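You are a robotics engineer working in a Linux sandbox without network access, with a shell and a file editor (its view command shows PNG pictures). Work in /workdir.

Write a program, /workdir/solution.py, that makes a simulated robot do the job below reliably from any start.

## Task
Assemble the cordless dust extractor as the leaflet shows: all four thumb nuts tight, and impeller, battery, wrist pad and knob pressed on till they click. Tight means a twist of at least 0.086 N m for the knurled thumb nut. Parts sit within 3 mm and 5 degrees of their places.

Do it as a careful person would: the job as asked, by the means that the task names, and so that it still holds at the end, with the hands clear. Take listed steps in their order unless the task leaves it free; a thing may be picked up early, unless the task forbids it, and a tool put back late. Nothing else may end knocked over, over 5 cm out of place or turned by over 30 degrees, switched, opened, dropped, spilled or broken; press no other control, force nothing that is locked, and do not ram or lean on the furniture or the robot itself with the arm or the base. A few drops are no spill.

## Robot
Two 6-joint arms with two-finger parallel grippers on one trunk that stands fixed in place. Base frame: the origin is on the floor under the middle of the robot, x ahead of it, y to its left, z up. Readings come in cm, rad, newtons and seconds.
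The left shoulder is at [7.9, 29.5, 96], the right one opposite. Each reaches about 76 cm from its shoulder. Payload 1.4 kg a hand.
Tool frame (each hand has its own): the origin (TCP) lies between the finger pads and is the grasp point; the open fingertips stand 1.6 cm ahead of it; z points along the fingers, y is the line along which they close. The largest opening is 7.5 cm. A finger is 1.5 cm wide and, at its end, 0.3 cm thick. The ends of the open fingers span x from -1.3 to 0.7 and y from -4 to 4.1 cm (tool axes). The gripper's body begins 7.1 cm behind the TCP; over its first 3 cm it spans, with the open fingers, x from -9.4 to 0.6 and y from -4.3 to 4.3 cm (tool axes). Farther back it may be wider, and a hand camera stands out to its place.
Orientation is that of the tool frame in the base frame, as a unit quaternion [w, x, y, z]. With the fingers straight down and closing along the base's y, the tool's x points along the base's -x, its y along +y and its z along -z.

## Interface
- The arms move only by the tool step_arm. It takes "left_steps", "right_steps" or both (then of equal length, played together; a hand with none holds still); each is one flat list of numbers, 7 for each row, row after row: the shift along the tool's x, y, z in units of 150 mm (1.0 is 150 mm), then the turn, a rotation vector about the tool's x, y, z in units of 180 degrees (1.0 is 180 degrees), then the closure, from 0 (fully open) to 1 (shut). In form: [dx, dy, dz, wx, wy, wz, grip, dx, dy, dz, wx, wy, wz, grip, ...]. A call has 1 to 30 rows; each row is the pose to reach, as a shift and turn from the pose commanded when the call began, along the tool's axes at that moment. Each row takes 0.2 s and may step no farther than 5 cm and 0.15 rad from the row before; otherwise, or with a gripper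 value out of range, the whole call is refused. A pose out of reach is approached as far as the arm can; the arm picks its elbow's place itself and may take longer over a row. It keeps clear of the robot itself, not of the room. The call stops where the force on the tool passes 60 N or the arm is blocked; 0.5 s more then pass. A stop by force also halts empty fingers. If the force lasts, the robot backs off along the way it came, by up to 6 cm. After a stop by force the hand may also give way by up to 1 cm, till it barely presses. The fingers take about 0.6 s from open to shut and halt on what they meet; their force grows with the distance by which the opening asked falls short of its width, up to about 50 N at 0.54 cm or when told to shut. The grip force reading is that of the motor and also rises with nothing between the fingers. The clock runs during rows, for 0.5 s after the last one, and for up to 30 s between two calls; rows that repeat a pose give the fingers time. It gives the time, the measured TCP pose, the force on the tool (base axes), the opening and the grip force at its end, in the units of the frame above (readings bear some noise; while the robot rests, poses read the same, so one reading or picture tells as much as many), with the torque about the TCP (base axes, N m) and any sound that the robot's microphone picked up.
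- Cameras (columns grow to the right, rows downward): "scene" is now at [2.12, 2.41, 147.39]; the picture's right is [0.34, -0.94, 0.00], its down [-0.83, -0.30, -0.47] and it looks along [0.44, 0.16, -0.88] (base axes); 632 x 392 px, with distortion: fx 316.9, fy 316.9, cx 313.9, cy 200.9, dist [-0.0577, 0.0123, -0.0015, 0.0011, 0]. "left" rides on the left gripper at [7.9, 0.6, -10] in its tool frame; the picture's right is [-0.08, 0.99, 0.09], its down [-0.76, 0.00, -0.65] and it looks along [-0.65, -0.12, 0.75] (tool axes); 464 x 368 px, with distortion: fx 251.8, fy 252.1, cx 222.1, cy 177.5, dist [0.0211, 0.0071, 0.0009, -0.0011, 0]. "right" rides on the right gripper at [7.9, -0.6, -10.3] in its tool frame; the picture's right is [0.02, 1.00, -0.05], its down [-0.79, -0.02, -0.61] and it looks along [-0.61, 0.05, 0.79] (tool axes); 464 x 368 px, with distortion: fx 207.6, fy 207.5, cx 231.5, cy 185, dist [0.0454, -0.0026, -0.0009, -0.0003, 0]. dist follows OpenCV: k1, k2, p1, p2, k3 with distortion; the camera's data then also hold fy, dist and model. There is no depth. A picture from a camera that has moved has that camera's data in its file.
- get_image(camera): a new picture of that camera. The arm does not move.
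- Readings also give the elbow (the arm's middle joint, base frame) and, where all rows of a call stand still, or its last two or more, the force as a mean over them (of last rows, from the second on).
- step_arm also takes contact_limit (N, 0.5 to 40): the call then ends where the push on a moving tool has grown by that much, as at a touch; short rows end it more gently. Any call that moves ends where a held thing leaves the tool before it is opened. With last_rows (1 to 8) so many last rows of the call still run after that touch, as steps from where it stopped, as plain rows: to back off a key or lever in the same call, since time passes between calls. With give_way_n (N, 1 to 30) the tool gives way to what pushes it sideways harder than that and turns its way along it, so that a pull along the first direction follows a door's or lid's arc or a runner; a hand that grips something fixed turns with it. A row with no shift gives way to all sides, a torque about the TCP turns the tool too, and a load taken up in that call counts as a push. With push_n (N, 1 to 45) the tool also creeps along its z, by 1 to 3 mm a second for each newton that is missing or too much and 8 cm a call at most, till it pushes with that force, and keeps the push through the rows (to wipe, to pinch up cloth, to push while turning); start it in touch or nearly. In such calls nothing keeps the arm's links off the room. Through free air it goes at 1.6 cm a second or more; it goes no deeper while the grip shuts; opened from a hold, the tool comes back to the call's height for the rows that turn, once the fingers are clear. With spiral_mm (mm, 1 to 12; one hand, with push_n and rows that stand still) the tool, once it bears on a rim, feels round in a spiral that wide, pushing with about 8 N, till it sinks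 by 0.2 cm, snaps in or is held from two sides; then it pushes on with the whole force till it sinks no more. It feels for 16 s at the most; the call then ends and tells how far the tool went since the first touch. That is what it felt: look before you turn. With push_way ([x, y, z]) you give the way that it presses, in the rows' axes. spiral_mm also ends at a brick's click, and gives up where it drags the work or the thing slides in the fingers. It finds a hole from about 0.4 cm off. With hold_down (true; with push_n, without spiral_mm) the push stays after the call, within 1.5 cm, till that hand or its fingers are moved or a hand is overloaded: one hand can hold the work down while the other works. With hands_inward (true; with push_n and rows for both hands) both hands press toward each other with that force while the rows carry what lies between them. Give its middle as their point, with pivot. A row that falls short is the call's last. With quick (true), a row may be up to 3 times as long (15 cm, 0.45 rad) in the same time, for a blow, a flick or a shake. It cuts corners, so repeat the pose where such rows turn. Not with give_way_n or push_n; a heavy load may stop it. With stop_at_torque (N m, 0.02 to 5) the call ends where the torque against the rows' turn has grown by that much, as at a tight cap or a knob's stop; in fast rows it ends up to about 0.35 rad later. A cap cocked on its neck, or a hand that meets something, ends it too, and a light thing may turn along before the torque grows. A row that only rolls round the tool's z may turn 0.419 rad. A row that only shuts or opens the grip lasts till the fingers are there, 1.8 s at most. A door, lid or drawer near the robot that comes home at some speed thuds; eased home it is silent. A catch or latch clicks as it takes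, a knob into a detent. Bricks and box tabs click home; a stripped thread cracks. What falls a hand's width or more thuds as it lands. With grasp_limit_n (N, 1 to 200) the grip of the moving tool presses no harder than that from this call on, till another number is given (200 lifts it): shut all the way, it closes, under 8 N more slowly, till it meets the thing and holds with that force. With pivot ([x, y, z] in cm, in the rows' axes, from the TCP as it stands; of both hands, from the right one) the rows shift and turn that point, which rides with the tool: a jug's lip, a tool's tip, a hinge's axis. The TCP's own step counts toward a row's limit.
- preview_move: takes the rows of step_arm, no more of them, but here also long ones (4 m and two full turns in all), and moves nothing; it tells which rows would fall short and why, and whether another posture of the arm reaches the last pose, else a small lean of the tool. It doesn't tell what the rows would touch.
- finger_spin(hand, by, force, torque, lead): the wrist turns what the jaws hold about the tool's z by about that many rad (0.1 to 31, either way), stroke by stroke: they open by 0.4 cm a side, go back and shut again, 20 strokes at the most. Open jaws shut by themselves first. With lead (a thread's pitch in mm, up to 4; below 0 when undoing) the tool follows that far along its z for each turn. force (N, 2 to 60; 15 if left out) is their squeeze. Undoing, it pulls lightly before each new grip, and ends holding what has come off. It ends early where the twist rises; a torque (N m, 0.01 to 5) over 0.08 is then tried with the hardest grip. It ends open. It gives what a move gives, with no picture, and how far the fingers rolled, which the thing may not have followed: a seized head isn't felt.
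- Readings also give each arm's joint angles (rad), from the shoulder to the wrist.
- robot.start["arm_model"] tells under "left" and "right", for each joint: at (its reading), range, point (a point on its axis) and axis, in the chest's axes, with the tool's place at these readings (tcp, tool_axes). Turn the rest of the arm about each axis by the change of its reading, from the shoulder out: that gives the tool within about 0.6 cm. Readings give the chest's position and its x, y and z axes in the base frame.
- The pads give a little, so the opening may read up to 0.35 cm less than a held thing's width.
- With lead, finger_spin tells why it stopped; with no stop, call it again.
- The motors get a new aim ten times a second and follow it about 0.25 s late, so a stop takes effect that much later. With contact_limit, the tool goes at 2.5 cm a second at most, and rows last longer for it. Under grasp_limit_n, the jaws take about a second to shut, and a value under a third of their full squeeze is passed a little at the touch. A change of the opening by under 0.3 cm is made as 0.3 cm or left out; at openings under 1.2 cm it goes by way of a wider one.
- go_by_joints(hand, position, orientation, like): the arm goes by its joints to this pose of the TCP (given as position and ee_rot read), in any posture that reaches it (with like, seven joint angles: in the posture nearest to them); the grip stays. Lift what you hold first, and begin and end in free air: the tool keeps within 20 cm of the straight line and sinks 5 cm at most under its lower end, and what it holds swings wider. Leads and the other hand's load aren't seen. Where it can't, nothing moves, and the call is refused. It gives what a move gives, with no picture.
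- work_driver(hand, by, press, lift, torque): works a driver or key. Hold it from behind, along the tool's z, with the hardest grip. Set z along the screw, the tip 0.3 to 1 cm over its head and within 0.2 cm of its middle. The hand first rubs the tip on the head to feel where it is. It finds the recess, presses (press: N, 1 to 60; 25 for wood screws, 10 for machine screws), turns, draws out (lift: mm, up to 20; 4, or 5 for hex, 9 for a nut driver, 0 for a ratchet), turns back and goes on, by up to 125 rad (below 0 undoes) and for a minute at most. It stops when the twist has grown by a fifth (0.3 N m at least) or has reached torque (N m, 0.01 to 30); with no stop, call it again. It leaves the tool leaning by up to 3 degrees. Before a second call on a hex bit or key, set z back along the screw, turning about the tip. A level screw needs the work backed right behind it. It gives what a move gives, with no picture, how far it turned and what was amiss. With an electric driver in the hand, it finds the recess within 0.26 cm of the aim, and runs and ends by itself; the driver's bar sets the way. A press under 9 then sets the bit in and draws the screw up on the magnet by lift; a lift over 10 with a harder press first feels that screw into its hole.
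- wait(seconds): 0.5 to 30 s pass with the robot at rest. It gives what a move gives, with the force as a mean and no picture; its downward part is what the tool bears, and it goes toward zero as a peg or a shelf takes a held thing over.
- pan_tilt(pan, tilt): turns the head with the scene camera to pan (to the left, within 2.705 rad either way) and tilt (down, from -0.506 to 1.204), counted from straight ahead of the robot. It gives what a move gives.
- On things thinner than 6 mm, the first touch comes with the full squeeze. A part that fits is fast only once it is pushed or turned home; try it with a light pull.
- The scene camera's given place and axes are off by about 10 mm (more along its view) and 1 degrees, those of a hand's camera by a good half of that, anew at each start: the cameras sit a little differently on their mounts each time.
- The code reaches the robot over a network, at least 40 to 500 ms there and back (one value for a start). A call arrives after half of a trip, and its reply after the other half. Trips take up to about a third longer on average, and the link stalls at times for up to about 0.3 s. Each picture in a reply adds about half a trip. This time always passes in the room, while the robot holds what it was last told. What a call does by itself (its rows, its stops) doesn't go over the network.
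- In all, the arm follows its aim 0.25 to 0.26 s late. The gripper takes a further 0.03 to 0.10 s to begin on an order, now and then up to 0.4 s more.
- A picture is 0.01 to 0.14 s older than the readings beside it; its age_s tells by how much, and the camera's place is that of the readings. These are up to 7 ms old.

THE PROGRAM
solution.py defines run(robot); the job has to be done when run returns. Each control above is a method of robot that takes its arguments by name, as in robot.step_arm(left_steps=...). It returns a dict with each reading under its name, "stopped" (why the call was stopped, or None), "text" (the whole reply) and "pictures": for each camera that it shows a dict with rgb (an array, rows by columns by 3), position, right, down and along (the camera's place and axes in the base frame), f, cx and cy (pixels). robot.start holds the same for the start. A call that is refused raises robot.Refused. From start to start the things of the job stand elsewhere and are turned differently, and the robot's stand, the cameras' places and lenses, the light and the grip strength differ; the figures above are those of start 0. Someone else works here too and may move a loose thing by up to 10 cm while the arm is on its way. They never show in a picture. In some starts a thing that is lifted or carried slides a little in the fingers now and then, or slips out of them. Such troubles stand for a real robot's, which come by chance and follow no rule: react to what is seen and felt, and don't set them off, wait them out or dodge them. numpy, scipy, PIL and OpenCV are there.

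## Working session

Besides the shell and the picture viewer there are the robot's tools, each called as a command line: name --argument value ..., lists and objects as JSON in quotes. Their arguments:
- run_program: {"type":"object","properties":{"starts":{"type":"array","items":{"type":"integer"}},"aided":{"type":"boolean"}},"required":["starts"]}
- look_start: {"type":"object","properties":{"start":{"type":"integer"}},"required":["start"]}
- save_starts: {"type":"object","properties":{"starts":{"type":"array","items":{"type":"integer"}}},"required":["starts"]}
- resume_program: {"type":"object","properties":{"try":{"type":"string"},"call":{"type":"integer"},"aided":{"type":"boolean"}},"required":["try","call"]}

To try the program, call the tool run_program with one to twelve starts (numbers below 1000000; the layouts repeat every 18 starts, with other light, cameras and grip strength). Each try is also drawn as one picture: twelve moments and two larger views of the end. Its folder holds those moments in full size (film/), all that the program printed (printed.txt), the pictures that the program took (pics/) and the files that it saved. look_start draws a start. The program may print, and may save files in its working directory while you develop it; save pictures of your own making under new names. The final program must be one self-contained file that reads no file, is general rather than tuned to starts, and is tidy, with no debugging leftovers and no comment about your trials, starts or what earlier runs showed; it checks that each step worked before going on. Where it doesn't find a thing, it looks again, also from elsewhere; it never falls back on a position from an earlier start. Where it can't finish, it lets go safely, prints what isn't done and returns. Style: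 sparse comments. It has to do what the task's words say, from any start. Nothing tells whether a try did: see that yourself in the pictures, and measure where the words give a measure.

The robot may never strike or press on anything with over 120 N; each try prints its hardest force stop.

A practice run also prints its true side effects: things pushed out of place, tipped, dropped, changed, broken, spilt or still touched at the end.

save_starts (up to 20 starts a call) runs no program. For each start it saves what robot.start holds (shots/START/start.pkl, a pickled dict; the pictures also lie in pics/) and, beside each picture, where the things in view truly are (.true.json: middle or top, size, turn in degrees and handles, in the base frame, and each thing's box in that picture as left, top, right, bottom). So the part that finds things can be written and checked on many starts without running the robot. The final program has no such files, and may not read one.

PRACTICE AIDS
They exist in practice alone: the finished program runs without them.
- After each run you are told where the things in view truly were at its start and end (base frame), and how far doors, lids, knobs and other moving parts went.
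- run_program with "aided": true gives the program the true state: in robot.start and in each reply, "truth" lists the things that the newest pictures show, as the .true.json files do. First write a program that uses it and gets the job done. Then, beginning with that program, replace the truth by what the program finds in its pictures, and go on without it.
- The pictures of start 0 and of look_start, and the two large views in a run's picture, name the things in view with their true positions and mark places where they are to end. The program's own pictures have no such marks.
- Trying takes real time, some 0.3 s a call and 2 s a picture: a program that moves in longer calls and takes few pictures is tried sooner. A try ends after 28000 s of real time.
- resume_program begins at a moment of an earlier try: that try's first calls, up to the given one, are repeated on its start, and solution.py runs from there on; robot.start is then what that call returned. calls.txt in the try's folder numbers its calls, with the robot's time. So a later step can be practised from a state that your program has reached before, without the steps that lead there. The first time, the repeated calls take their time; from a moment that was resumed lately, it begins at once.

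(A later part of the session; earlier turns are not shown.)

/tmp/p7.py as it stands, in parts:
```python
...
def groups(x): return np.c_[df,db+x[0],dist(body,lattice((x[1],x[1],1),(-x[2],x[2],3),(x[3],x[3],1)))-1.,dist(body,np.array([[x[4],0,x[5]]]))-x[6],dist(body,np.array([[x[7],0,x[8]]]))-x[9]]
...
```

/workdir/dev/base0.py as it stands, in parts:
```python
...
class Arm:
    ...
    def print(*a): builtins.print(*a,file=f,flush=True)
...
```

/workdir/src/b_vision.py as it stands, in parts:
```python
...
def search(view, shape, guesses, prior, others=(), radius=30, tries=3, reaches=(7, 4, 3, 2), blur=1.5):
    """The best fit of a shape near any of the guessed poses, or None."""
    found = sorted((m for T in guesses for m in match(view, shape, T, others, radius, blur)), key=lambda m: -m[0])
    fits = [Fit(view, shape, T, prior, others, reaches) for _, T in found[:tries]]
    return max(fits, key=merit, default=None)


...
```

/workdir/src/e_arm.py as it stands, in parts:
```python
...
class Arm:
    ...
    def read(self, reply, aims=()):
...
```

```bash
cd /workdir && python3 - <<'E'
import re,glob
rows=[]
for f in sorted(glob.glob('runs/03[2-8]_start*/out.txt')):
    L=open(f).read().split('\n')
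    for i,l in enumerate(L):
        m=re.search(r'held (\d+) (thumb nut|damper|knob) ([\d.]+) (\d+) \[(\S+) (\S+) (\S+) mm \| (\S+) (\S+) (\S+)\]',l)
        if m:
            a=[float(x) for x in m.groups()[4:]]
            if max(abs(a[3]),abs(a[4]),abs(a[5]))>1.5:
                nxt=next((x for x in L[i:i+40] if 'PECK' in x),'')
                print(f[5:-8],l[:110],'\n      ',nxt[:200])
E
```

```text
033_start78  128.4   held 22 damper 0.81 22 [0.2 0.6 0.8 mm | -3.6 8.1 0.8] 
        141.4 PECK 0 height 3.0 [-1.7 -0.6 30.0 mm | 0.0 0.3 -0.3] TRUE(0.8 0.5 30.0 mm y166 t9)
033_start81  142.8   held 25 damper 0.87 20 [0.0 -0.5 0.5 mm | -0.5 4.6 0.1] 
        152.1 PECK 0 height 2.74 [0.2 1.6 27.3 mm | 0.2 -0.0 0.4] TRUE(0.4 -0.7 27.0 mm y119 t5)
033_start81  226.9   held 39 damper 0.83 19 [0.0 0.5 0.0 mm | -0.4 5.7 0.1] 
        240.2 PECK 0 height 2.81 [0.9 1.3 28.1 mm | 0.3 -0.2 -0.1] TRUE(0.0 0.2 27.0 mm y154 t6)
033_start82  226.4   held 40 damper 0.9 18 [0.2 0.6 1.2 mm | -0.2 4.2 0.1] 
        241.1 PECK 0 height 3.83 [-0.2 0.0 38.3 mm | 0.2 -0.1 0.1] TRUE(-0.3 -3.4 39.0 mm y35 t6)
033_start85  313.9   held 47 damper 0.85 23 [-0.2 -0.1 1.0 mm | -0.4 5.2 0.1] 
        324.1 PECK 0 height 2.75 [1.2 1.2 27.5 mm | 0.1 -0.1 0.0] TRUE(0.1 0.3 28.0 mm y-55 t7)
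033_start85 1445.9   held 161 thumb nut 0.69 62 [1.9 0.8 -0.1 mm | -4.8 13.0 0.6] 
       1460.5 PECK 4 height 0.36 [1.2 1.4 3.6 mm | 0.1 -0.4 -0.2] TRUE(4.8 3.5 -0.0 mm y-95 t169)
033_start85 1462.1   held 166 thumb nut 0.65 67 [2.4 0.4 -1.9 mm | 0.2 10.2 -0.3] 
       1473.5 PECK 5 height -0.1 [2.9 2.1 -1.0 mm | 0.4 -0.6 0.3] TRUE(8.0 5.2 -6.0 mm y-93 t159)
033_start86  168.9   held 28 damper 0.89 24 [0.6 -0.1 0.3 mm | 1.3 5.6 -0.3] 
        186.9 PECK 0 height 2.92 [0.3 0.2 29.2 mm | 0.2 -0.1 -0.3] TRUE(-0.1 -1.4 29.0 mm y27 t6)
033_start86  255.8   held 42 damper 0.83 24 [-0.1 0.9 -0.3 mm | -4.8 1.9 1.7] 
        264.7 PECK 0 height 2.62 [-1.1 0.6 26.2 mm | 0.0 -0.0 0.2] TRUE(-0.4 -1.0 25.0 mm y-145 t6)
033_start86  297.0   held 50 damper 0.83 25 [0.3 0.6 0.5 mm | -1.9 6.7 0.6] 
        316.6 PECK 0 height 2.76 [0.4 0.8 27.6 mm | 0.2 0.0 -0.3] TRUE(0.6 0.0 26.0 mm y-115 t7)
033_start86  466.1   held 68 damper 0.75 21 [0.1 0.1 0.0 mm | -0.3 6.4 0.1] 
        478.0 PECK 0 height 2.95 [-0.4 1.4 29.5 mm | 0.3 0.0 0.4] TRUE(0.1 0.5 28.0 mm y-6 t7)
033_start88  221.5   held 43 damper 1.0 24 [0.8 0.1 -0.6 mm | 0.2 4.5 -0.1] 
        234.5 PECK 0 height 2.6 [0.7 -0.1 26.0 mm | -0.1 -0.0 0.1] TRUE(0.5 0.9 25.0 mm y-152 t5)
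033_start88  257.0   held 50 damper 0.77 17 [-0.3 -0.0 0.5 mm | -0.4 5.1 0.1] 
        265.7 PECK 0 height 2.57 [-0.7 -0.1 25.7 mm | 0.2 0.2 -0.3] TRUE(-0.0 0.9 26.0 mm y-21 t5)
034_start103  364.0   held 58 damper 0.92 24 [0.4 -0.1 0.5 mm | 1.2 7.1 -0.3] 
        374.6 PECK 0 height 2.6 [0.3 0.8 26.0 mm | -0.3 0.3 -0.1] TRUE(0.1 0.3 25.0 mm y-70 t8)
034_start74  138.3   held 25 damper 0.95 18 [-0.1 0.2 0.5 mm | -0.2 4.4 0.1] 
        150.7 PECK 0 height 2.46 [0.6 1.3 24.6 mm | 0.3 0.0 0.6] TRUE(-0.5 -0.6 25.0 mm y13 t4)
034_start74  297.3   held 53 damper 0.81 21 [-0.4 -2.9 0.7 mm | 5.8 3.8 -2.8] 
        320.1 PECK 0 height 2.31 [1.6 -0.2 23.1 mm | -0.0 0.3 -0.2] TRUE(1.0 -0.3 23.0 mm y-38 t8)
034_start76  296.7   held 41 damper 0.8 35 [0.8 1.2 -0.5 mm | -8.3 6.1 1.7] 
        308.2 PECK 0 height 3.11 [0.0 0.1 31.1 mm | -0.3 -0.2 -0.0] TRUE(-0.6 -0.6 30.0 mm y120 t10)
034_start76  550.7   held 59 damper 0.89 25 [0.1 0.0 0.5 mm | 2.1 7.3 -0.4] 
        566.6 PECK 0 height 2.58 [0.0 0.1 25.8 mm | 0.1 0.2 0.0] TRUE(-0.8 -0.1 25.0 mm y-136 t7)
034_start76  835.9   held 112 thumb nut 0.91 77 [-1.6 -0.2 0.2 mm | 0.9 -5.6 -0.0] 
        852.8 PECK 0 height 0.07 [-0.4 -0.1 0.7 mm | 0.5 0.5 -0.1] TRUE(-0.3 0.6 -0.0 mm y-63 t0)
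034_start76  885.9   held 124 thumb nut 0.85 68 [-2.3 0.8 -0.3 mm | -2.3 -7.6 -1.0] 
        901.9 PECK 0 height 0.23 [0.6 -0.2 2.3 mm | 0.3 0.1 -0.2] TRUE(1.4 0.4 -0.0 mm y-7 t8)
034_start83  126.8   held 25 damper 0.94 29 [0.3 0.3 1.0 mm | -2.3 7.7 0.5] 
        143.5 PECK 0 height 2.75 [0.6 -0.7 27.5 mm | -0.2 0.0 -0.5] TRUE(-0.7 0.1 27.0 mm y-52 t8)
034_start83  173.4   held 33 damper 0.86 25 [0.4 0.5 1.0 mm | -2.7 9.2 0.6] 
        194.8 PECK 0 height 3.09 [0.6 0.4 30.9 mm | 0.0 -0.1 -0.2] TRUE(-1.1 -0.8 29.0 mm y-164 t9)
034_start83  222.4   held 41 damper 0.87 27 [0.5 0.4 0.5 mm | -2.6 8.9 0.5] 
        237.8 PECK 0 height 3.07 [0.4 0.1 30.7 mm | -0.1 0.1 0.1] TRUE(-0.6 0.4 29.0 mm y20 t9)
034_start83  695.6   held 121 thumb nut 0.6 47 [-1.0 0.5 0.7 mm | -1.9 -1.7 -0.3] 
        705.7 PECK 0 height 0.1 [-0.3 0.2 1.0 mm | 0.2 -0.1 0.4] TRUE(0.4 0.3 -0.0 mm y10 t0)
034_start86  164.6   held 29 damper 0.96 25 [0.5 0.1 0.4 mm | -1.0 6.5 0.2] 
        176.6 PECK 0 height 2.72 [-0.2 0.2 27.2 mm | 0.3 -0.0 -0.3] TRUE(-0.7 0.1 27.0 mm y21 t7)
034_start86  249.4   held 42 damper 0.87 26 [-0.2 -0.0 0.7 mm | -0.5 6.2 0.2] 
        263.9 PECK 0 height 2.6 [0.2 0.4 26.0 mm | 0.0 0.1 -0.1] TRUE(-0.6 -0.1 25.0 mm y-146 t6)
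034_start86  295.3   held 49 damper 0.93 25 [-0.2 -0.0 0.6 mm | 1.0 5.0 -0.3] 
        303.6 PECK 0 height 2.64 [0.2 0.4 26.4 mm | -0.3 0.1 -0.0] TRUE(0.0 0.2 26.0 mm y-115 t5)
034_start86  335.1   held 55 damper 0.67 26 [-0.1 1.0 0.6 mm | 1.8 8.9 -0.7] 
        359.5 PECK 0 height 3.89 [1.8 4.7 38.9 mm | 1.4 -0.4 -0.1] TRUE(3.5 7.2 36.0 mm y35 t17)
034_start86  361.7   held 62 damper 0.84 31 [-0.3 -0.5 1.8 mm | 1.5 23.1 -0.0] 
        403.2 PECK 1 height 3.78 [0.7 1.1 37.8 mm | 0.4 -0.2 -0.0] TRUE(-0.0 0.9 38.0 mm y40 t6)
034_start86  405.4   held 69 damper 0.94 32 [-3.2 1.0 4.5 mm | -2.6 7.2 3.7] 
        419.7 PECK 2 height 4.08 [1.2 4.4 40.8 mm | 1.5 -0.9 0.1] TRUE(-1.8 -2.2 40.0 mm y39 t3)
034_start90  290.3   held 48 damper 0.92 24 [0.6 0.5 0.8 mm | -0.2 5.4 0.0] 
        313.3 PECK 0 height 2.69 [0.0 -0.1 26.9 mm | -0.1 0.1 -0.2] TRUE(-0.0 -0.6 27.0 mm y101 t5)
034_start90  353.2   held 55 damper 0.79 30 [-0.7 -0.0 1.1 mm | -0.5 5.4 0.3] 
        366.9 PECK 0 height 3.86 [0.9 0.0 38.6 mm | 0.0 -0.1 0.1] TRUE(1.0 2.8 37.0 mm y-35 t16)
034_start90  369.5   held 59 damper 1.0 35 [-1.6 -0.4 0.3 mm | 0.7 9.9 -0.5] 
        396.4 PECK 1 height 3.49 [2.2 2.4 34.9 mm | 0.9 -0.7 -0.1] TRUE(0.7 0.9 32.0 mm y-24 t24)
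034_start94  304.7   held 46 damper 0.96 24 [-0.2 -0.1 0.5 mm | -2.5 5.2 0.5] 
        311.5 PECK 0 height 2.88 [-0.1 0.2 28.8 mm | 0.0 -0.1 0.1] TRUE(-0.6 -0.6 29.0 mm y125 t8)
034_start94  552.8   held 65 damper 0.94 32 [-0.0 0.6 1.0 mm | -3.4 7.2 0.7] 
        566.8 PECK 0 height 3.06 [-0.2 0.1 30.6 mm | 0.1 0.1 0.2] TRUE(0.2 0.3 30.0 mm y-100 t10)
034_start94 1016.1   held 146 thumb nut 0.48 44 [8.5 -7.2 5.7 mm | -2.4 -4.0 -0.2] 
       1045.1 PECK 0 height 0.02 [-1.9 -0.8 0.2 mm | -1.1 7.7 -0.3] TRUE(0.1 0.1 -0.0 mm y32 t0)
034_start94 1027.1   held 148 thumb nut 0.8 66 [-8.3 7.7 -5.7 mm | 0.3 3.2 0.0] 
       1045.1 PECK 0 height 0.02 [-1.9 -0.8 0.2 mm | -1.1 7.7 -0.3] TRUE(0.1 0.1 -0.0 mm y32 t0)
034_start94 1045.1   held 151 thumb nut 0.83 68 [-0.8 -0.8 0.1 mm | 2.8 -7.5 0.8] 
       1045.1 PECK 0 height 0.02 [-1.9 -0.8 0.2 mm | -1.1 7.7 -0.3] TRUE(0.1 0.1 -0.0 mm y32 t0)
034_start99  152.9   held 23 damper 0.66 21 [0.7 1.5 0.2 mm | -0.7 4.9 0.1] 
        171.3 PECK 0 height 4.17 [0.7 1.0 41.7 mm | 0.6 -0.3 -0.2] TRUE(2.3 1.4 40.0 mm y128 t7)
034_start99  238.5   held 36 damper 0.81 17 [0.5 1.3 0.9 mm | 0.0 7.4 -0.0] 
        264.9 PECK 0 height 3.28 [-0.1 1.4 32.8 mm | 0.3 0.2 -0.2] TRUE(0.4 -0.1 32.0 mm y-10 t16)
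034_start99  306.7   held 45 damper 0.76 22 [0.7 1.7 -1.0 mm | -4.9 4.2 1.4] 
        337.2 PECK 0 height 4.05 [0.7 0.1 40.5 mm | 0.1 -0.1 0.2] TRUE(2.0 0.4 40.0 mm y141 t5)
035_start111  436.8   held 59 damper 0.94 32 [0.2 0.0 -0.3 mm | 0.0 3.3 -0.0] 
        452.4 PECK 0 height 2.86 [0.7 0.4 28.6 mm | 0.0 -0.2 -0.1] TRUE(0.1 0.1 28.0 mm y-143 t4)
035_start111 2499.2   held 273 knob 0.79 46 [-0.4 0.1 1.6 mm | 0.1 6.4 -0.1] 
       2517.6 PECK 1 height 0.96 [2.6 -2.7 9.6 mm | -0.8 -0.6 0.3] TRUE(0.0 -6.0 10.0 mm y7 t2)
035_start119  174.7   held 31 damper 0.74 25 [3.2 1.7 -0.2 mm | -2.3 10.5 0.7] 
        205.4 PECK 0 height 4.14 [0.5 0.9 41.4 mm | 0.2 -0.1 0.0] TRUE(4.2 1.6 40.0 mm y-158 t3)
035_start119  207.5   held 36 damper 0.59 19 [-2.0 -0.4 -0.1 mm | -4.0 -8.8 2.6] 
        233.1 PECK 1 height 4.1 [0.0 -0.5 41.0 mm | 0.1 -0.2 0.2] TRUE(1.9 -1.2 39.0 mm y-157 t10)
035_start119  214.6   held 37 damper 0.72 23 [0.8 -0.1 1.1 mm | -1.1 11.9 -0.2] 
        233.1 PECK 1 height 4.1 [0.0 -0.5 41.0 mm | 0.1 -0.2 0.2] TRUE(1.9 -1.2 39.0 mm y-157 t10)
035_start119  249.3   held 44 damper 0.83 24 [-1.9 -0.6 -0.1 mm | -0.4 -12.1 1.0] 
        271.6 PECK 3 height 4.01 [-0.2 -1.5 40.1 mm | -1.0 -1.0 -0.1] TRUE(-1.3 -2.8 39.0 mm y-158 t10)
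035_start119  260.4   held 45 damper 0.74 20 [0.7 0.1 1.2 mm | -1.4 12.6 -1.5] 
        271.6 PECK 3 height 4.01 [-0.2 -1.5 40.1 mm | -1.0 -1.0 -0.1] TRUE(-1.3 -2.8 39.0 mm y-158 t10)
035_start119  320.0   held 55 damper 0.71 22 [0.3 0.7 0.4 mm | -2.8 9.3 0.6] 
        340.1 PECK 0 height 3.13 [0.1 -0.5 31.3 mm | 0.1 -0.3 0.0] TRUE(0.4 0.3 30.0 mm y24 t10)
035_start119  388.9   held 64 damper 0.86 25 [-0.7 1.1 1.2 mm | -0.5 4.9 0.3] 
        404.8 PECK 0 height 2.65 [-1.0 2.0 26.5 mm | -0.0 0.1 -0.1] TRUE(-0.0 -0.6 25.0 mm y126 t5)
035_start123  159.1   held 29 damper 0.96 24 [-0.7 0.1 0.6 mm | -0.8 3.4 0.2] 
        168.8 PECK 0 height 2.62 [-0.9 -0.1 26.2 mm | -0.2 0.2 -0.3] TRUE(-0.4 0.4 25.0 mm y-89 t3)
035_start123  199.6   held 35 damper 0.77 23 [-0.2 -0.0 0.8 mm | -2.9 5.8 1.4] 
        224.2 PECK 0 height 2.61 [-0.8 0.3 26.1 mm | -0.0 0.2 -0.0] TRUE(-0.2 -0.1 26.0 mm y65 t7)
035_start123  250.9   held 43 damper 0.85 23 [-0.1 -0.9 0.8 mm | 1.6 5.8 -0.5] 
        266.0 PECK 0 height 2.61 [-0.3 0.4 26.1 mm | 0.2 0.1 0.0] TRUE(-0.9 0.1 27.0 mm y26 t4)
035_start123  361.4   held 52 damper 0.86 24 [0.1 0.3 1.7 mm | 2.1 2.8 -0.8] 
        377.0 PECK 0 height 3.39 [0.8 0.1 33.9 mm | 0.0 -0.2 0.1] TRUE(3.3 -3.4 35.0 mm y-98 t25)
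035_start123  566.6   held 87 damper 0.88 22 [-0.5 0.5 1.4 mm | 0.1 3.5 0.0] 
        596.3 PECK 0 height 3.77 [0.3 -0.3 37.7 mm | -0.2 -0.3 0.2] TRUE(2.3 -2.4 38.0 mm y145 t166)
035_start123  598.4   held 92 damper 0.77 17 [-0.9 1.0 -0.8 mm | -1.6 -11.1 1.1] 
        611.9 PECK 1 height 3.72 [0.9 -0.7 37.2 mm | -0.2 -0.2 -0.3] TRUE(2.3 -2.4 40.0 mm y144 t177)
036_start127  214.4   held 40 damper 1.0 25 [-0.1 -0.1 0.3 mm | 0.9 4.6 -0.2] 
        224.4 PECK 0 height 2.74 [0.7 -0.2 27.4 mm | 0.2 0.1 0.0] TRUE(-0.4 0.0 26.0 mm y-139 t5)
036_start128  178.0   held 29 damper 0.62 15 [0.1 0.6 0.4 mm | -0.3 7.7 0.1] 
        192.5 PECK 0 height 4.12 [1.3 0.4 41.2 mm | -0.0 0.0 0.2] TRUE(0.4 1.8 40.0 mm y11 t7)
036_start128  260.8   held 50 damper 0.75 18 [-0.1 1.9 0.2 mm | -4.3 6.2 2.1] 
        281.8 PECK 0 height 4.13 [1.3 1.1 41.3 mm | 0.3 0.1 -0.2] TRUE(1.2 -0.5 40.0 mm y-37 t7)
036_start128  321.1   held 63 damper 0.64 18 [0.3 -2.2 0.4 mm | 0.6 6.4 -0.3] 
        344.5 PECK 0 height 4.08 [0.2 -0.4 40.8 mm | 0.1 -0.0 -0.0] TRUE(-1.3 1.9 40.0 mm y-32 t6)
036_start128  357.4   held 73 damper 0.76 19 [-0.4 3.3 0.5 mm | -4.2 -4.0 3.8] 
        374.8 PECK 2 height 4.04 [0.8 0.9 40.4 mm | 0.0 0.1 -0.0] TRUE(-1.0 -0.9 40.0 mm y-31 t11)
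036_start128  365.0   held 74 damper 0.77 20 [-0.2 0.3 0.2 mm | -5.3 1.7 3.4] 
        374.8 PECK 2 height 4.04 [0.8 0.9 40.4 mm | 0.0 0.1 -0.0] TRUE(-1.0 -0.9 40.0 mm y-31 t11)
036_start128  397.1   held 85 damper 0.71 17 [0.7 -0.1 0.1 mm | -0.5 7.7 0.4] 
        414.0 PECK 4 height 4.09 [4.5 1.0 40.9 mm | -0.3 -0.8 -0.1] TRUE(1.9 -0.6 39.0 mm y-29 t16)
036_start128  401.4   held 86 damper 0.8 20 [-0.6 0.1 -0.4 mm | -1.9 -6.8 3.6] 
        414.0 PECK 4 height 4.09 [4.5 1.0 40.9 mm | -0.3 -0.8 -0.1] TRUE(1.9 -0.6 39.0 mm y-29 t16)
036_start128  492.1   held 104 damper 0.71 15 [-0.6 0.6 -1.0 mm | 3.7 -6.4 -2.0] 
       
036_start128  530.9   held 109 damper 0.88 15 [0.2 -0.9 1.0 mm | -1.9 6.3 0.9] 
        552.7 PECK 0 height 2.81 [-0.0 1.9 28.1 mm | 0.5 -0.2 -0.1] TRUE(0.9 -0.3 27.0 mm y172 t7)
036_start129  220.5   held 45 damper 0.68 17 [0.6 -1.2 0.4 mm | 1.9 4.0 -0.3] 
        243.8 PECK 0 height 3.12 [0.7 -1.3 31.2 mm | 0.0 -0.4 0.5] TRUE(0.1 -0.4 30.0 mm y-176 t10)
036_start129  230.6   held 47 damper 0.83 19 [-0.1 2.0 0.1 mm | 0.5 6.0 -0.2] 
        243.8 PECK 0 height 3.12 [0.7 -1.3 31.2 mm | 0.0 -0.4 0.5] TRUE(0.1 -0.4 30.0 mm y-176 t10)
036_start129  277.0   held 54 damper 0.74 23 [0.6 -1.9 -0.2 mm | 0.8 7.5 -0.2] 
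        306.4 PECK 0 height 4.08 [-0.9 0.1 40.8 mm | -0.1 0.1 -0.1] TRUE(1.0 -0.7 39.0 mm y90 t8)
036_start129  370.0   held 72 damper 0.78 21 [-0.3 0.1 0.2 mm | 2.2 6.9 -0.8] 
        370.0 PECK 0 height 4.15 [0.1 -0.9 41.5 mm | 7.2 0.6 -0.8] TRUE(2.0 -1.6 41.0 mm y39 t1)
036_start129  388.7   held 79 damper 0.81 21 [-0.4 3.3 -0.1 mm | -5.5 -3.4 4.4] 
        402.6 PECK 2 height 4.18 [-0.9 -1.8 41.8 mm | -0.2 0.3 0.0] TRUE(-1.2 -1.6 40.0 mm y41 t7)
036_start129  479.4   held 94 damper 0.81 43 [0.4 -1.7 -0.9 mm | 7.6 -1.0 -2.1] 
        491.4 PECK 0 height 4.22 [-0.4 -0.7 42.2 mm | -0.2 0.1 -0.0] TRUE(1.6 -1.3 40.0 mm y-91 t7)
036_start129  564.8   held 127 damper 0.59 34 [-1.3 1.6 0.6 mm | -6.7 -18.2 0.1] 
        564.8 PECK 7 height 2.67 [-0.0 -1.2 26.7 mm | -19.2 -1.5 -1.6] TRUE(0.0 0.3 25.0 mm y-87 t7)
036_start131  158.6   held 24 damper 0.61 11 [0.5 1.4 0.2 mm | 0.2 6.6 -0.0] 
        183.9 PECK 0 height 2.48 [0.9 -1.0 24.8 mm | 0.1 -0.0 0.3] TRUE(0.7 -0.2 25.0 mm y9 t7)
036_start131  313.1   held 49 damper 0.78 14 [-0.2 0.9 0.4 mm | -0.2 6.5 0.0] 
        325.2 PECK 0 height 2.92 [-0.9 -0.2 29.2 mm | -0.2 -0.1 0.2] TRUE(-0.2 0.4 28.0 mm y169 t7)
036_start133  222.3   held 41 damper 0.83 20 [0.2 0.2 1.0 mm | 1.7 4.8 -0.8] 
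        234.3 PECK 0 height 3.99 [0.2 0.7 39.9 mm | -1.6 0.6 1.3] TRUE(1.0 3.0 39.0 mm y51 t8)
036_start133  246.5   held 50 damper 0.78 18 [-1.3 -1.1 -0.3 mm | -0.7 -13.4 0.4] 
       
036_start135  129.5   held 23 damper 0.78 18 [-0.1 0.5 0.4 mm | -1.9 5.8 0.3] 
        142.1 PECK 0 height 2.98 [0.7 1.0 29.8 mm | 0.1 0.1 0.3] TRUE(0.4 -0.7 29.0 mm y124 t8)
036_start135  206.9   held 37 damper 0.77 20 [0.7 -0.0 0.7 mm | -1.4 6.2 0.3] 
        221.9 PECK 0 height 3.76 [1.0 0.4 37.6 mm | 0.3 -0.2 -0.0] TRUE(-0.9 -1.8 37.0 mm y157 t7)
036_start135  265.8   held 50 damper 0.83 19 [0.1 -0.7 1.1 mm | -0.3 5.5 0.1] 
        274.4 PECK 0 height 3.91 [0.4 0.3 39.1 mm | 0.1 -0.2 0.1] TRUE(2.2 -3.0 39.0 mm y-38 t5)
036_start136  126.9   held 22 damper 0.81 22 [0.2 -0.0 0.5 mm | -1.0 6.7 0.3] 
        146.4 PECK 0 height 2.66 [0.4 0.9 26.6 mm | 0.1 -0.1 -0.1] TRUE(0.7 -0.2 25.0 mm y88 t7)
036_start136  175.3   held 31 damper 0.81 21 [-0.1 0.2 0.2 mm | -3.6 2.6 2.2] 
        188.9 PECK 0 height 2.74 [-0.5 0.9 27.4 mm | 0.5 0.1 0.1] TRUE(1.0 -0.5 26.0 mm y30 t5)
036_start136  223.9   held 41 damper 0.78 21 [0.2 1.6 0.5 mm | -6.1 4.6 3.1] 
        251.1 PECK 0 height 4.1 [1.0 -0.8 41.0 mm | 4.3 -5.2 0.8] TRUE(0.3 -2.4 39.0 mm y-95 t8)
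036_start136  251.1   held 45 damper 0.85 22 [-0.4 -0.4 -0.2 mm | 0.3 -6.7 -0.4] 
        251.1 PECK 0 height 4.1 [1.0 -0.8 41.0 mm | 4.3 -5.2 0.8] TRUE(0.3 -2.4 39.0 mm y-95 t8)
036_start136  255.6   held 48 damper 0.85 22 [-0.0 -2.6 1.0 mm | 4.3 4.4 -2.9] 
        286.6 PECK 1 height 2.57 [1.9 1.8 25.7 mm | 0.5 -0.2 -0.4] TRUE(0.5 -0.4 25.0 mm y-96 t7)
036_start136  271.0   held 50 damper 0.73 19 [-0.1 1.5 0.0 mm | -5.6 -1.4 3.6] 
        286.6 PECK 1 height 2.57 [1.9 1.8 25.7 mm | 0.5 -0.2 -0.4] TRUE(0.5 -0.4 25.0 mm y-96 t7)
036_start136  317.0   held 60 damper 0.75 21 [-0.4 0.1 0.3 mm | 3.5 4.5 -2.5] 
        328.9 PECK 0 height 2.61 [0.9 2.1 26.1 mm | -0.2 3.5 0.6] TRUE(-0.2 0.4 25.0 mm y95 t6)
036_start136  328.9   held 63 damper 0.87 27 [-1.2 1.6 1.9 mm | -2.8 2.1 1.5] 
        328.9 PECK 0 height 2.61 [0.9 2.1 26.1 mm | -0.2 3.5 0.6] TRUE(-0.2 0.4 25.0 mm y95 t6)
036_start138  133.8   held 23 damper 0.87 52 [0.8 0.9 -0.9 mm | -7.9 2.9 2.0] 
        159.1 PECK 0 height 3.13 [1.2 2.3 31.3 mm | -0.2 0.2 0.1] TRUE(-0.1 0.1 31.0 mm y-98 t11)
036_start138  150.7   held 25 damper 0.9 27 [0.1 0.1 1.1 mm | -2.1 9.6 0.2] 
        159.1 PECK 0 height 3.13 [1.2 2.3 31.3 mm | -0.2 0.2 0.1] TRUE(-0.1 0.1 31.0 mm y-98 t11)
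036_start138  203.6   held 34 damper 0.83 39 [0.9 0.7 1.0 mm | -2.1 11.4 0.1] 
        226.1 PECK 0 height 3.15 [0.8 0.4 31.5 mm | -11.5 -0.8 -0.6] TRUE(-0.3 0.6 31.0 mm y-11 t11)
036_start138  226.1   held 38 damper 0.9 26 [-0.3 -0.1 0.7 mm | 6.2 9.1 -1.5] 
        226.1 PECK 0 height 3.15 [0.8 0.4 31.5 mm | -11.5 -0.8 -0.6] TRUE(-0.3 0.6 31.0 mm y-11 t11)
036_start140  161.6   held 27 damper 0.85 17 [-0.1 -0.2 0.1 mm | 0.2 6.7 -0.0] 
        176.2 PECK 0 height 2.37 [0.6 0.5 23.7 mm | 0.1 0.2 -0.1] TRUE(-0.5 -0.5 23.0 mm y-158 t7)
038_start144  139.8   held 28 damper 1.0 28 [0.4 -0.0 0.4 mm | -1.0 3.8 0.2] 
        146.6 PECK 0 height 2.63 [0.3 -0.1 26.3 mm | -0.0 0.0 0.1] TRUE(-0.9 -0.5 26.0 mm y128 t4)
038_start144  176.9   held 35 damper 1.0 27 [1.1 0.2 -0.6 mm | -0.9 6.9 0.3] 
        194.3 PECK 0 height 2.57 [-0.5 0.0 25.7 mm | 0.0 0.0 0.2] TRUE(0.9 0.0 24.0 mm y15 t7)
038_start148  288.3   held 48 damper 0.76 31 [0.1 -0.0 -0.4 mm | 0.7 1.6 -0.1] 
        288.3 PECK 0 height 2.81 [-0.2 -0.8 28.1 mm | 1.8 -0.1 -0.0] TRUE(-0.6 -0.6 28.0 mm y-50 t6)
038_start148 1234.5   held 136 thumb nut 0.75 62 [-2.3 0.4 -0.0 mm | -0.2 -7.1 0.0] 
       1249.9 PECK 0 height 0.09 [-0.9 -0.1 0.9 mm | 0.1 0.8 0.8] TRUE(-0.4 -1.0 -0.0 mm y-66 t0)
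038_start148 1607.1   held 169 thumb nut 0.91 67 [-3.0 1.7 -0.9 mm | -7.2 -13.1 -1.9] 
       1622.2 PECK 0 height 0.04 [-0.2 3.5 0.4 mm | 1.0 0.2 -0.5] TRUE(0.4 6.0 -3.0 mm y8 t15)
038_start150  131.2   held 26 damper 0.87 26 [0.2 0.1 0.2 mm | 0.3 4.8 -0.1] 
        131.2 PECK 0 height 2.64 [-0.3 -0.6 26.4 mm | 4.7 -0.8 -0.3] TRUE(0.6 1.5 27.0 mm y164 t1)
038_start150  263.1   held 52 damper 0.8 35 [0.3 0.1 -0.1 mm | -0.2 9.4 0.0] 
        263.1 PECK 0 height 2.79 [-0.2 0.1 27.9 mm | 9.5 -2.8 0.0] TRUE(0.1 0.2 28.0 mm y-149 t1)
038_start155  121.5   held 25 damper 0.94 30 [0.4 -0.1 -0.2 mm | 0.5 3.0 -0.1] 
        121.5 PECK 0 height 2.5 [-0.8 -0.4 25.0 mm | -2.3 1.8 -0.3] TRUE(-0.8 -0.9 24.0 mm y-50 t0)
038_start155  183.4   held 38 damper 1.0 28 [0.7 -0.3 0.3 mm | 0.1 3.9 -0.0] 
        193.4 PECK 0 height 2.66 [0.5 0.5 26.6 mm | -0.0 0.1 -0.2] TRUE(-0.6 0.4 26.0 mm y18 t4)
038_start157  143.3   held 24 damper 0.66 43 [-0.0 -0.2 0.3 mm | 7.1 0.9 1.9] 
        143.3 PECK 0 height 2.68 [-0.1 0.2 26.8 mm | -5.9 -4.7 -1.2] TRUE(0.4 1.0 26.0 mm y154 t2)
038_start160  284.9   held 53 damper 0.86 25 [0.3 0.1 0.4 mm | -1.9 6.5 0.4] 
        298.2 PECK 0 height 2.54 [-0.8 -0.2 25.4 mm | 0.0 0.3 0.2] TRUE(0.3 0.8 24.0 mm y-33 t7)
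```

```bash
cd /workdir && sed -n 700,740p runs/038_start148/out.txt | cut -c1-200; dev/multi 038 148:177,179,180,181,182,183 size=420 r=110 cols=3; cat src/c_parts.py | sed -n 95,224p
```

```text
1647.6 travel left (28.89 8.70 89.48 | 9.8 1.5 y8.5) short 0.0 ends 7.51 5.83
1651.5   base 180 1.0 382 [-0.7 0.1 -0.3 mm | -0.1 0.0 0.2]
1651.5 CONFIRM 180 thumb nut (0.79, 50, 0.91, 0.0) TRUE(1.3 9.0 -6.0 mm y-16 t14)
1651.5   base 181 0.97 228 [0.7 0.3 -0.0 mm | 0.0 -0.0 -0.3]
1651.5 CONFIRM 181 thumb nut (0.67, 65, 0.86, 0.0) TRUE(1.3 9.0 -6.0 mm y-16 t14)
1651.5   askew None
1651.5 SEEK thumb nut [35.49  8.23 75.86]
1651.5 travel left (35.99 14.84 87.26 | 1.5 -9.8 y-81.4) short 0.0 ends 5.66 7.28
1655.4 travel left (28.88 8.73 87.26 | 9.8 1.5 y8.6) short 0.0 ends 7.15 3.62
1659.3   small thumb nut 0.2 1.0 (39.23 4.37 77.96 | 0.0 0.0 y58.4) True
1659.3   small thumb nut 0.17 0.94 (39.23 4.36 77.96 | 0.0 0.0 y51.4) True
1659.3   small thumb nut 0.17 0.8 (42.39 5.15 77.55 | -13.1 -55.8 y-103.3) True
1659.3   small thumb nut 0.13 0.72 (36.09 5.66 81.99 | 0.0 0.0 y34.1) True
1659.3 travel left (25.91 47.94 97.65 | 4.7 3.2 y34.4) short 0.0 ends 3.48 11.97
1670.1   board 0.81 [-0.2 0.2 -0.0 mm | -0.0 -0.0 -0.0]
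1671.2 travel left (22.31 38.62 87.26 | -33.0 -4.7 y38.8) short 0.0 ends 11.96 3.19
1674.4 travel left (22.97 29.23 87.26 | -36.1 10.5 y-90.9) short 0.0 ends 3.17 3.62
1679.4   small thumb nut 0.18 0.7 (24.65 34.54 77.47 | -10.2 37.7 y105.1) True
1679.4   small thumb nut 0.18 0.75 (24.64 34.54 77.47 | -9.9 37.8 y104.7) True
1679.4 travel left (23.34 32.21 87.26 | -32.4 7.5 y17.6) short 0.0 ends 3.5 3.98
1686.4 travel left (22.90 25.24 87.26 | -40.7 13.5 y-66.4) short 0.0 ends 4.0 3.05
1690.1 travel left (23.93 28.20 87.26 | -30.0 14.4 y4.9) short 0.0 ends 2.99 4.47
1697.6 travel left (21.97 21.49 87.26 | -36.8 22.1 y-79.0) short 0.0 ends 4.4 2.63
1702.4   small thumb nut 0.14 0.71 (24.93 33.88 77.47 | -10.2 37.7 y105.1) True
1702.4   small thumb nut 0.11 0.69 (23.62 35.85 77.47 | 10.2 -37.7 y-74.8) True
1702.4 travel left (24.11 25.10 87.26 | -18.5 -11.4 y148.9) short 0.0 ends 2.5 5.41
1713.2 travel left (22.80 22.10 87.26 | -33.3 1.6 y27.8) short 0.0 ends 5.68 3.48
1716.2 travel left (25.52 16.69 87.26 | -20.7 -6.6 y134.9) short 0.0 ends 3.61 6.56
1721.8 travel left (23.52 14.10 87.26 | -31.9 9.7 y13.8) short 0.0 ends 6.65 3.92
1725.1   small thumb nut 0.07 0.65 (14.45 6.39 74.69 | 27.5 27.7 y45.2) True
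1725.1 travel left (34.29 7.17 87.26 | -0.5 -9.9 y-92.8) short 0.0 ends 4.03 3.98
1733.3 travel left (29.16 2.43 87.26 | -9.9 0.5 y-2.8) short 0.0 ends 4.04 3.68
1737.3   small thumb nut 0.11 0.69 (40.25 -15.51 77.00 | 55.8 13.1 y13.2) True
1737.3 travel left (46.03 7.19 87.26 | 1.4 -9.8 y-81.7) short 0.0 ends 3.7 8.15
1748.0 travel left (38.89 1.12 87.26 | 9.8 1.4 y8.3) short 0.0 ends 8.23 4.33
1751.9   small thumb nut 0.2 0.66 (34.30 8.30 81.99 | -0.0 -0.0 y160.7) False
1751.9 travel left (31.31 27.24 87.26 | 4.4 -8.9 y-64.0) short 0.0 ends 3.96 6.18
1763.1 travel left (26.36 19.28 87.26 | 8.9 4.4 y26.0) short 0.0 ends 6.23 7.91
1767.0   small thumb nut 0.12 0.65 (33.69 4.05 81.02 | 34.3 -18.8 y-28.8) True
1767.0 travel left (45.28 24.27 87.26 | -5.2 8.5 y-58.3) short 0.0 ends 7.84 1.95
1773.7 travel left (39.54 18.45 87.26 | 8.5 5.2 y31.7) short 0.0 ends 1.92 6.17


@dataclasses.dataclass(frozen=True)
class Hold:
    """The fingers come down with slack to spare, their tips at (x, y) and facing yaw, and close across width.
    One that stays lift above the usual height is a makeshift, only good for moving a thing out of a corner."""
    width: float
    x: float = 0.0
    y: float = 0.0
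    yaw: float = 0.0
    slack: float = 1.4
    cost: float = 0.0
    lift: float = 0.0
    lean: float = 0.0
    give: float = 0.0

    @property
    def opening(self):
        return self.width + self.slack

    @property
    def letting_go(self):
        return self.width + min(self.slack, 0.8)

    def pose(self, floor, pitch):
        height = floor + self.lift + abs(np.sin(self.lean)) * self.opening / 2
        return pose(rot_z(self.yaw) @ rot([self.lean, 0, 0]), (self.x, self.y, height)) @ grip_pose(np.zeros(3), 0, pitch)


@dataclasses.dataclass(eq=False)
class Kind:
    """size: half length, half width, height, corner radius. fold: how many ways round it fits.
    floor: how high the fingertips hold it. give: how much narrower it may read in the grip."""
    name: str
    shape: list
    size: tuple
    holds: tuple = ()
    fold: int = 24
    floor: float = 0.0
    squeeze: float = 30.0
    give: float = 0.35
    boxes: tuple = ()
    count: int = 1
    weight: float = 0.0

    @property
    def small(self):
        return self.size[0] < 2

    @property
    def headroom(self):
        return self.size[2] - self.floor + 1.5

    def turns(self):
        return np.array([spin(2 * np.pi * k / self.fold) for k in range(self.fold)])


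def round_holds(width):
    awkward = ((0, 0, 0.35), (-0.4, 0, 0.35), (0, 0, 0.5), (-0.4, 0, 0.5), (-0.65, 0, 0.45),
               (-0.3, 0.2, 0.2), (-0.2, 0.4, 0.05), (0, 0.55, 0.01), (0, 0.7, 0.01))
    makeshifts = (Hold(width, x, 0.3 * lean, slack=0.7, cost=6 * lift + 9 * abs(lean) + abs(x + 0.3), lift=lift, lean=lean)
                  for x, slant, lift in awkward for lean in {slant, -slant})
    return Hold(width), Hold(width, slack=0.7, cost=1), Hold(width, -0.4, slack=0.8, cost=2), *makeshifts


def hub_holds(width):
    return tuple(Hold(width, yaw=k * 15 * DEG) for k in range(6))


CHASSIS = Kind("chassis", chassis_shape(), (6.7, 9.2, 6, 0.8), fold=1, boxes=(
    ((0, 0), (6.7, 9.2, DECK, 0.8)), (FAN, (5.45, 5.45, PLATE, 0)), (SHAFT, (0.4, 0.4, SHAFT_TOP, 0.4)),
    *(((BAY[0] + x, BAY[1]), (0.15, 2.2, 2.5, 0)) for x in (-3.65, 3.65)), *((at, (0.2, 0.2, STUD_TOP, 0.2)) for at in STUDS)))
STUD = Kind("stud", [], (0.2, 0.2, STUD_TOP, 0.2), (Hold(0.4, slack=2),), floor=3.8, squeeze=25)
PIN = Kind("knob's shaft", [], (0.3, 0.3, SHAFT_TOP, 0.3), (Hold(0.6, slack=1.6),), floor=1.7, squeeze=25)
SPOT = Kind("spot", [], (0, 0, 1, 0), tuple(Hold(0, slack=0.3, cost=3 * abs(lean), lean=lean) for lean in np.arange(-3, 4) * 0.28))
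DAMPER = Kind("damper", damper_shape(), (0.7, 0.7, 1, 0.7), round_holds(1.4), squeeze=13, give=0.8, count=4)
NUT = Kind("thumb nut", nut_shape(), (0.88, 0.88, 1.3, 0.88), round_holds(1.75), squeeze=20, count=4)
KNOB = Kind("knob", [turned([(1.09, 0), (1.08, 1.36), (0.96, 1.48)], "dark"), spot(0.76, 1.48, "light", n=32)],
            (1.1, 1.1, 1.5, 1.1), round_holds(2.15))
FRAME = Kind("fan frame", frame_shape(), (4, 4, 2.5, 0.5), hub_holds(2.36), 4, floor=0.45, squeeze=40, weight=0.35)
IMPELLER = Kind("impeller", impeller_shape(), (3.6, 3.6, 3.2, 3.6), (Hold(2.0),), floor=2.1, squeeze=45,
                boxes=(((0, 0), (3.6, 3.6, 1.7, 3.6)), ((0, 0), (1.3, 1.3, 3.2, 1.3))))
BATTERY = Kind("battery", battery_shape(), (3.45, 1.85, 1.9, 0.5),
               (Hold(3.7), Hold(3.7, slack=0.7, cost=1), Hold(6.85, yaw=np.pi / 2, slack=0.65, cost=2)), 2, floor=0.6, weight=0.4)
PAD = Kind("wrist pad", pad_shape(), (4.15, 2.55, 3.5, 0.4), (Hold(5.1), Hold(5.1, slack=0.7, cost=1)), 2, floor=0.9)
HOOD = Kind("hood", hood_shape(), (5.8, 5.8, 8.4, 0.5),
            tuple(Hold(0.3, x, y) for x in (0, -2.5) for y in (5.65, -5.65)), 4, floor=6.7, squeeze=45, weight=0.8,
            boxes=tuple((at, (*half, 8.4, 0)) for half, at in four_sides(5.65, 5.8, 0.15)))
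FILTER = Kind("filter", filter_shape(), (5.4, 5.4, 2.2, 0.3),
              (Hold(0.8, yaw=np.pi / 2), Hold(4.0, slack=1, cost=2),
               *(Hold(0.8, yaw=np.pi / 2, slack=1.1, cost=12 * abs(lean), lift=-0.1, lean=lean) for lean in (-0.35, -0.2, 0.2, 0.35))),
              2, floor=1.1, boxes=(((0, 0), (5.4, 5.4, 0.9, 0.3)), ((0, 0), (0.4, 2, 2.2, 0))))
GRILLE = Kind("grille", grille_shape(), (5.8, 5.8, 2.1, 0.5), hub_holds(2.3), 4, floor=0.9,
              boxes=(((0, 0), (5.8, 5.8, 0.75, 0.5)), ((0, 0), (1.2, 1.2, 2.1, 1.2))))
PEGS = [(-3.3, -17.5), *((-9.8, 12.8 + 4.57 * k) for k in range(4)), *((-9.4, -12.65 - 5.03 * k) for k in range(4))]
BOARD = Kind("board", [patch(14.36, 38.88, 0.9, "blue", step=0.5)], (14.5, 39, 0.9, 0), fold=2, boxes=(
    ((0, 0), (14.5, 39, 0.9, 0)), ((-1.3, 17), (1.3, 1.3, 1.3, 1.3)), *((at, (0.25, 0.25, 1.7, 0.25)) for at in PEGS)))
SHELF = Kind("robot's shelf", [block(16.4, 58, 0, 6.8, step=50)], (16.2, 58, 6.6, 0))


@dataclasses.dataclass(eq=False)
class Thing:
    """T is where it lies, as seen from eye. Held by hold, it has the pose grip in the tool; fitted, seat on the chassis."""
    kind: Kind
    T: np.ndarray
    eye: np.ndarray = None
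    hold: Hold = None
    grip: np.ndarray = None
    seat: np.ndarray = None
    tries: int = 0
    turned: float = 0.0
    drag: float = 0.15

    @property
    def body(self):
        return self.kind.shape, self.T

    @property
    def middle(self):
        return apply(self.T, [0, 0, self.kind.size[2] / 2])

    @property
    def lying(self):
        return self.kind.small and 0.3 < tilt_of(self.T) < 2.8

    def fills(self, width):
        return max(self.hold.width - self.hold.give - self.kind.give, 0.08) < width < self.hold.width + 0.3

Traceback (most recent call last):
  File "/workdir/dev/multi", line 12, in <module>
    if r: ims.append(draw(v,fits=F,s=o['size']/2/r,box=around(v,apply(v.tool,(0,0,2)),r),text=f'{s}:{n} {v.tag}',gamma=.75))
                                                                      ^^^^^^
AttributeError: 'View' object has no attribute 'tool'
```

View /workdir/v/a.png

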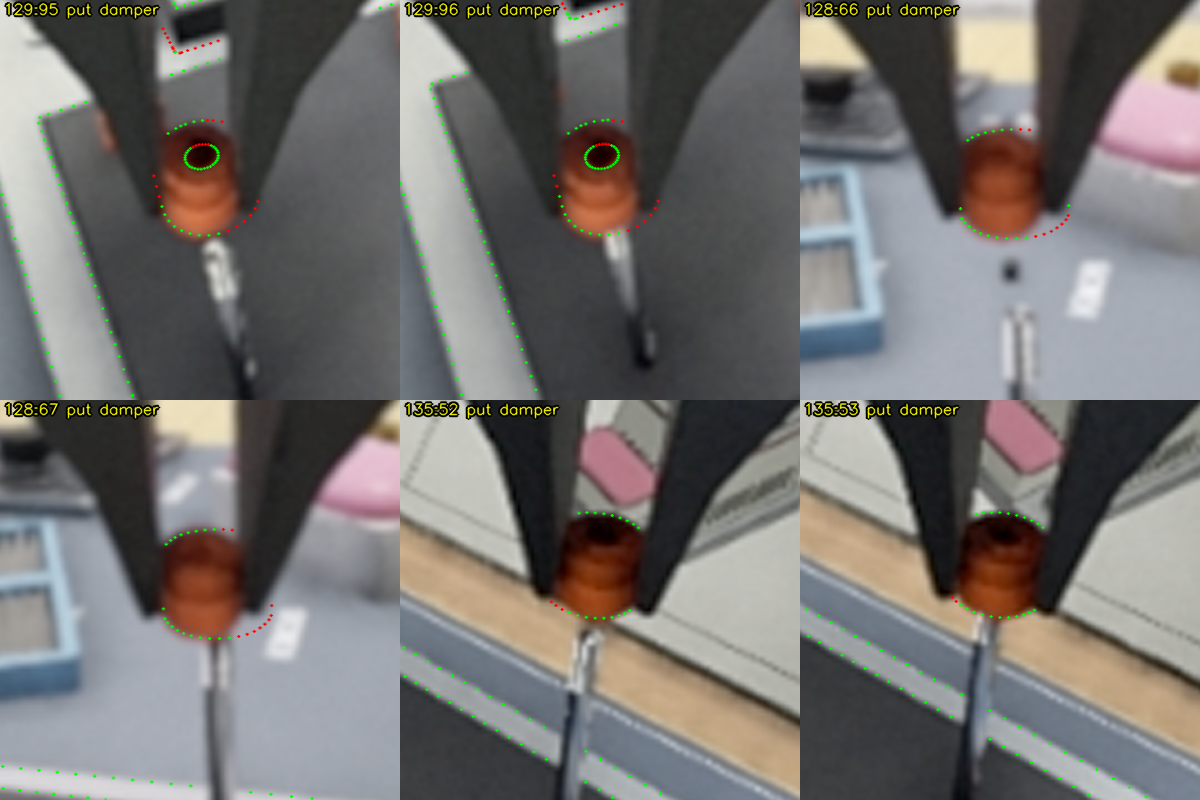

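```bash
cd /workdir && dev/multi 038 148:176,177,178,180,182,183 size=420 r=130 cols=3
```

```text
(no output)
```

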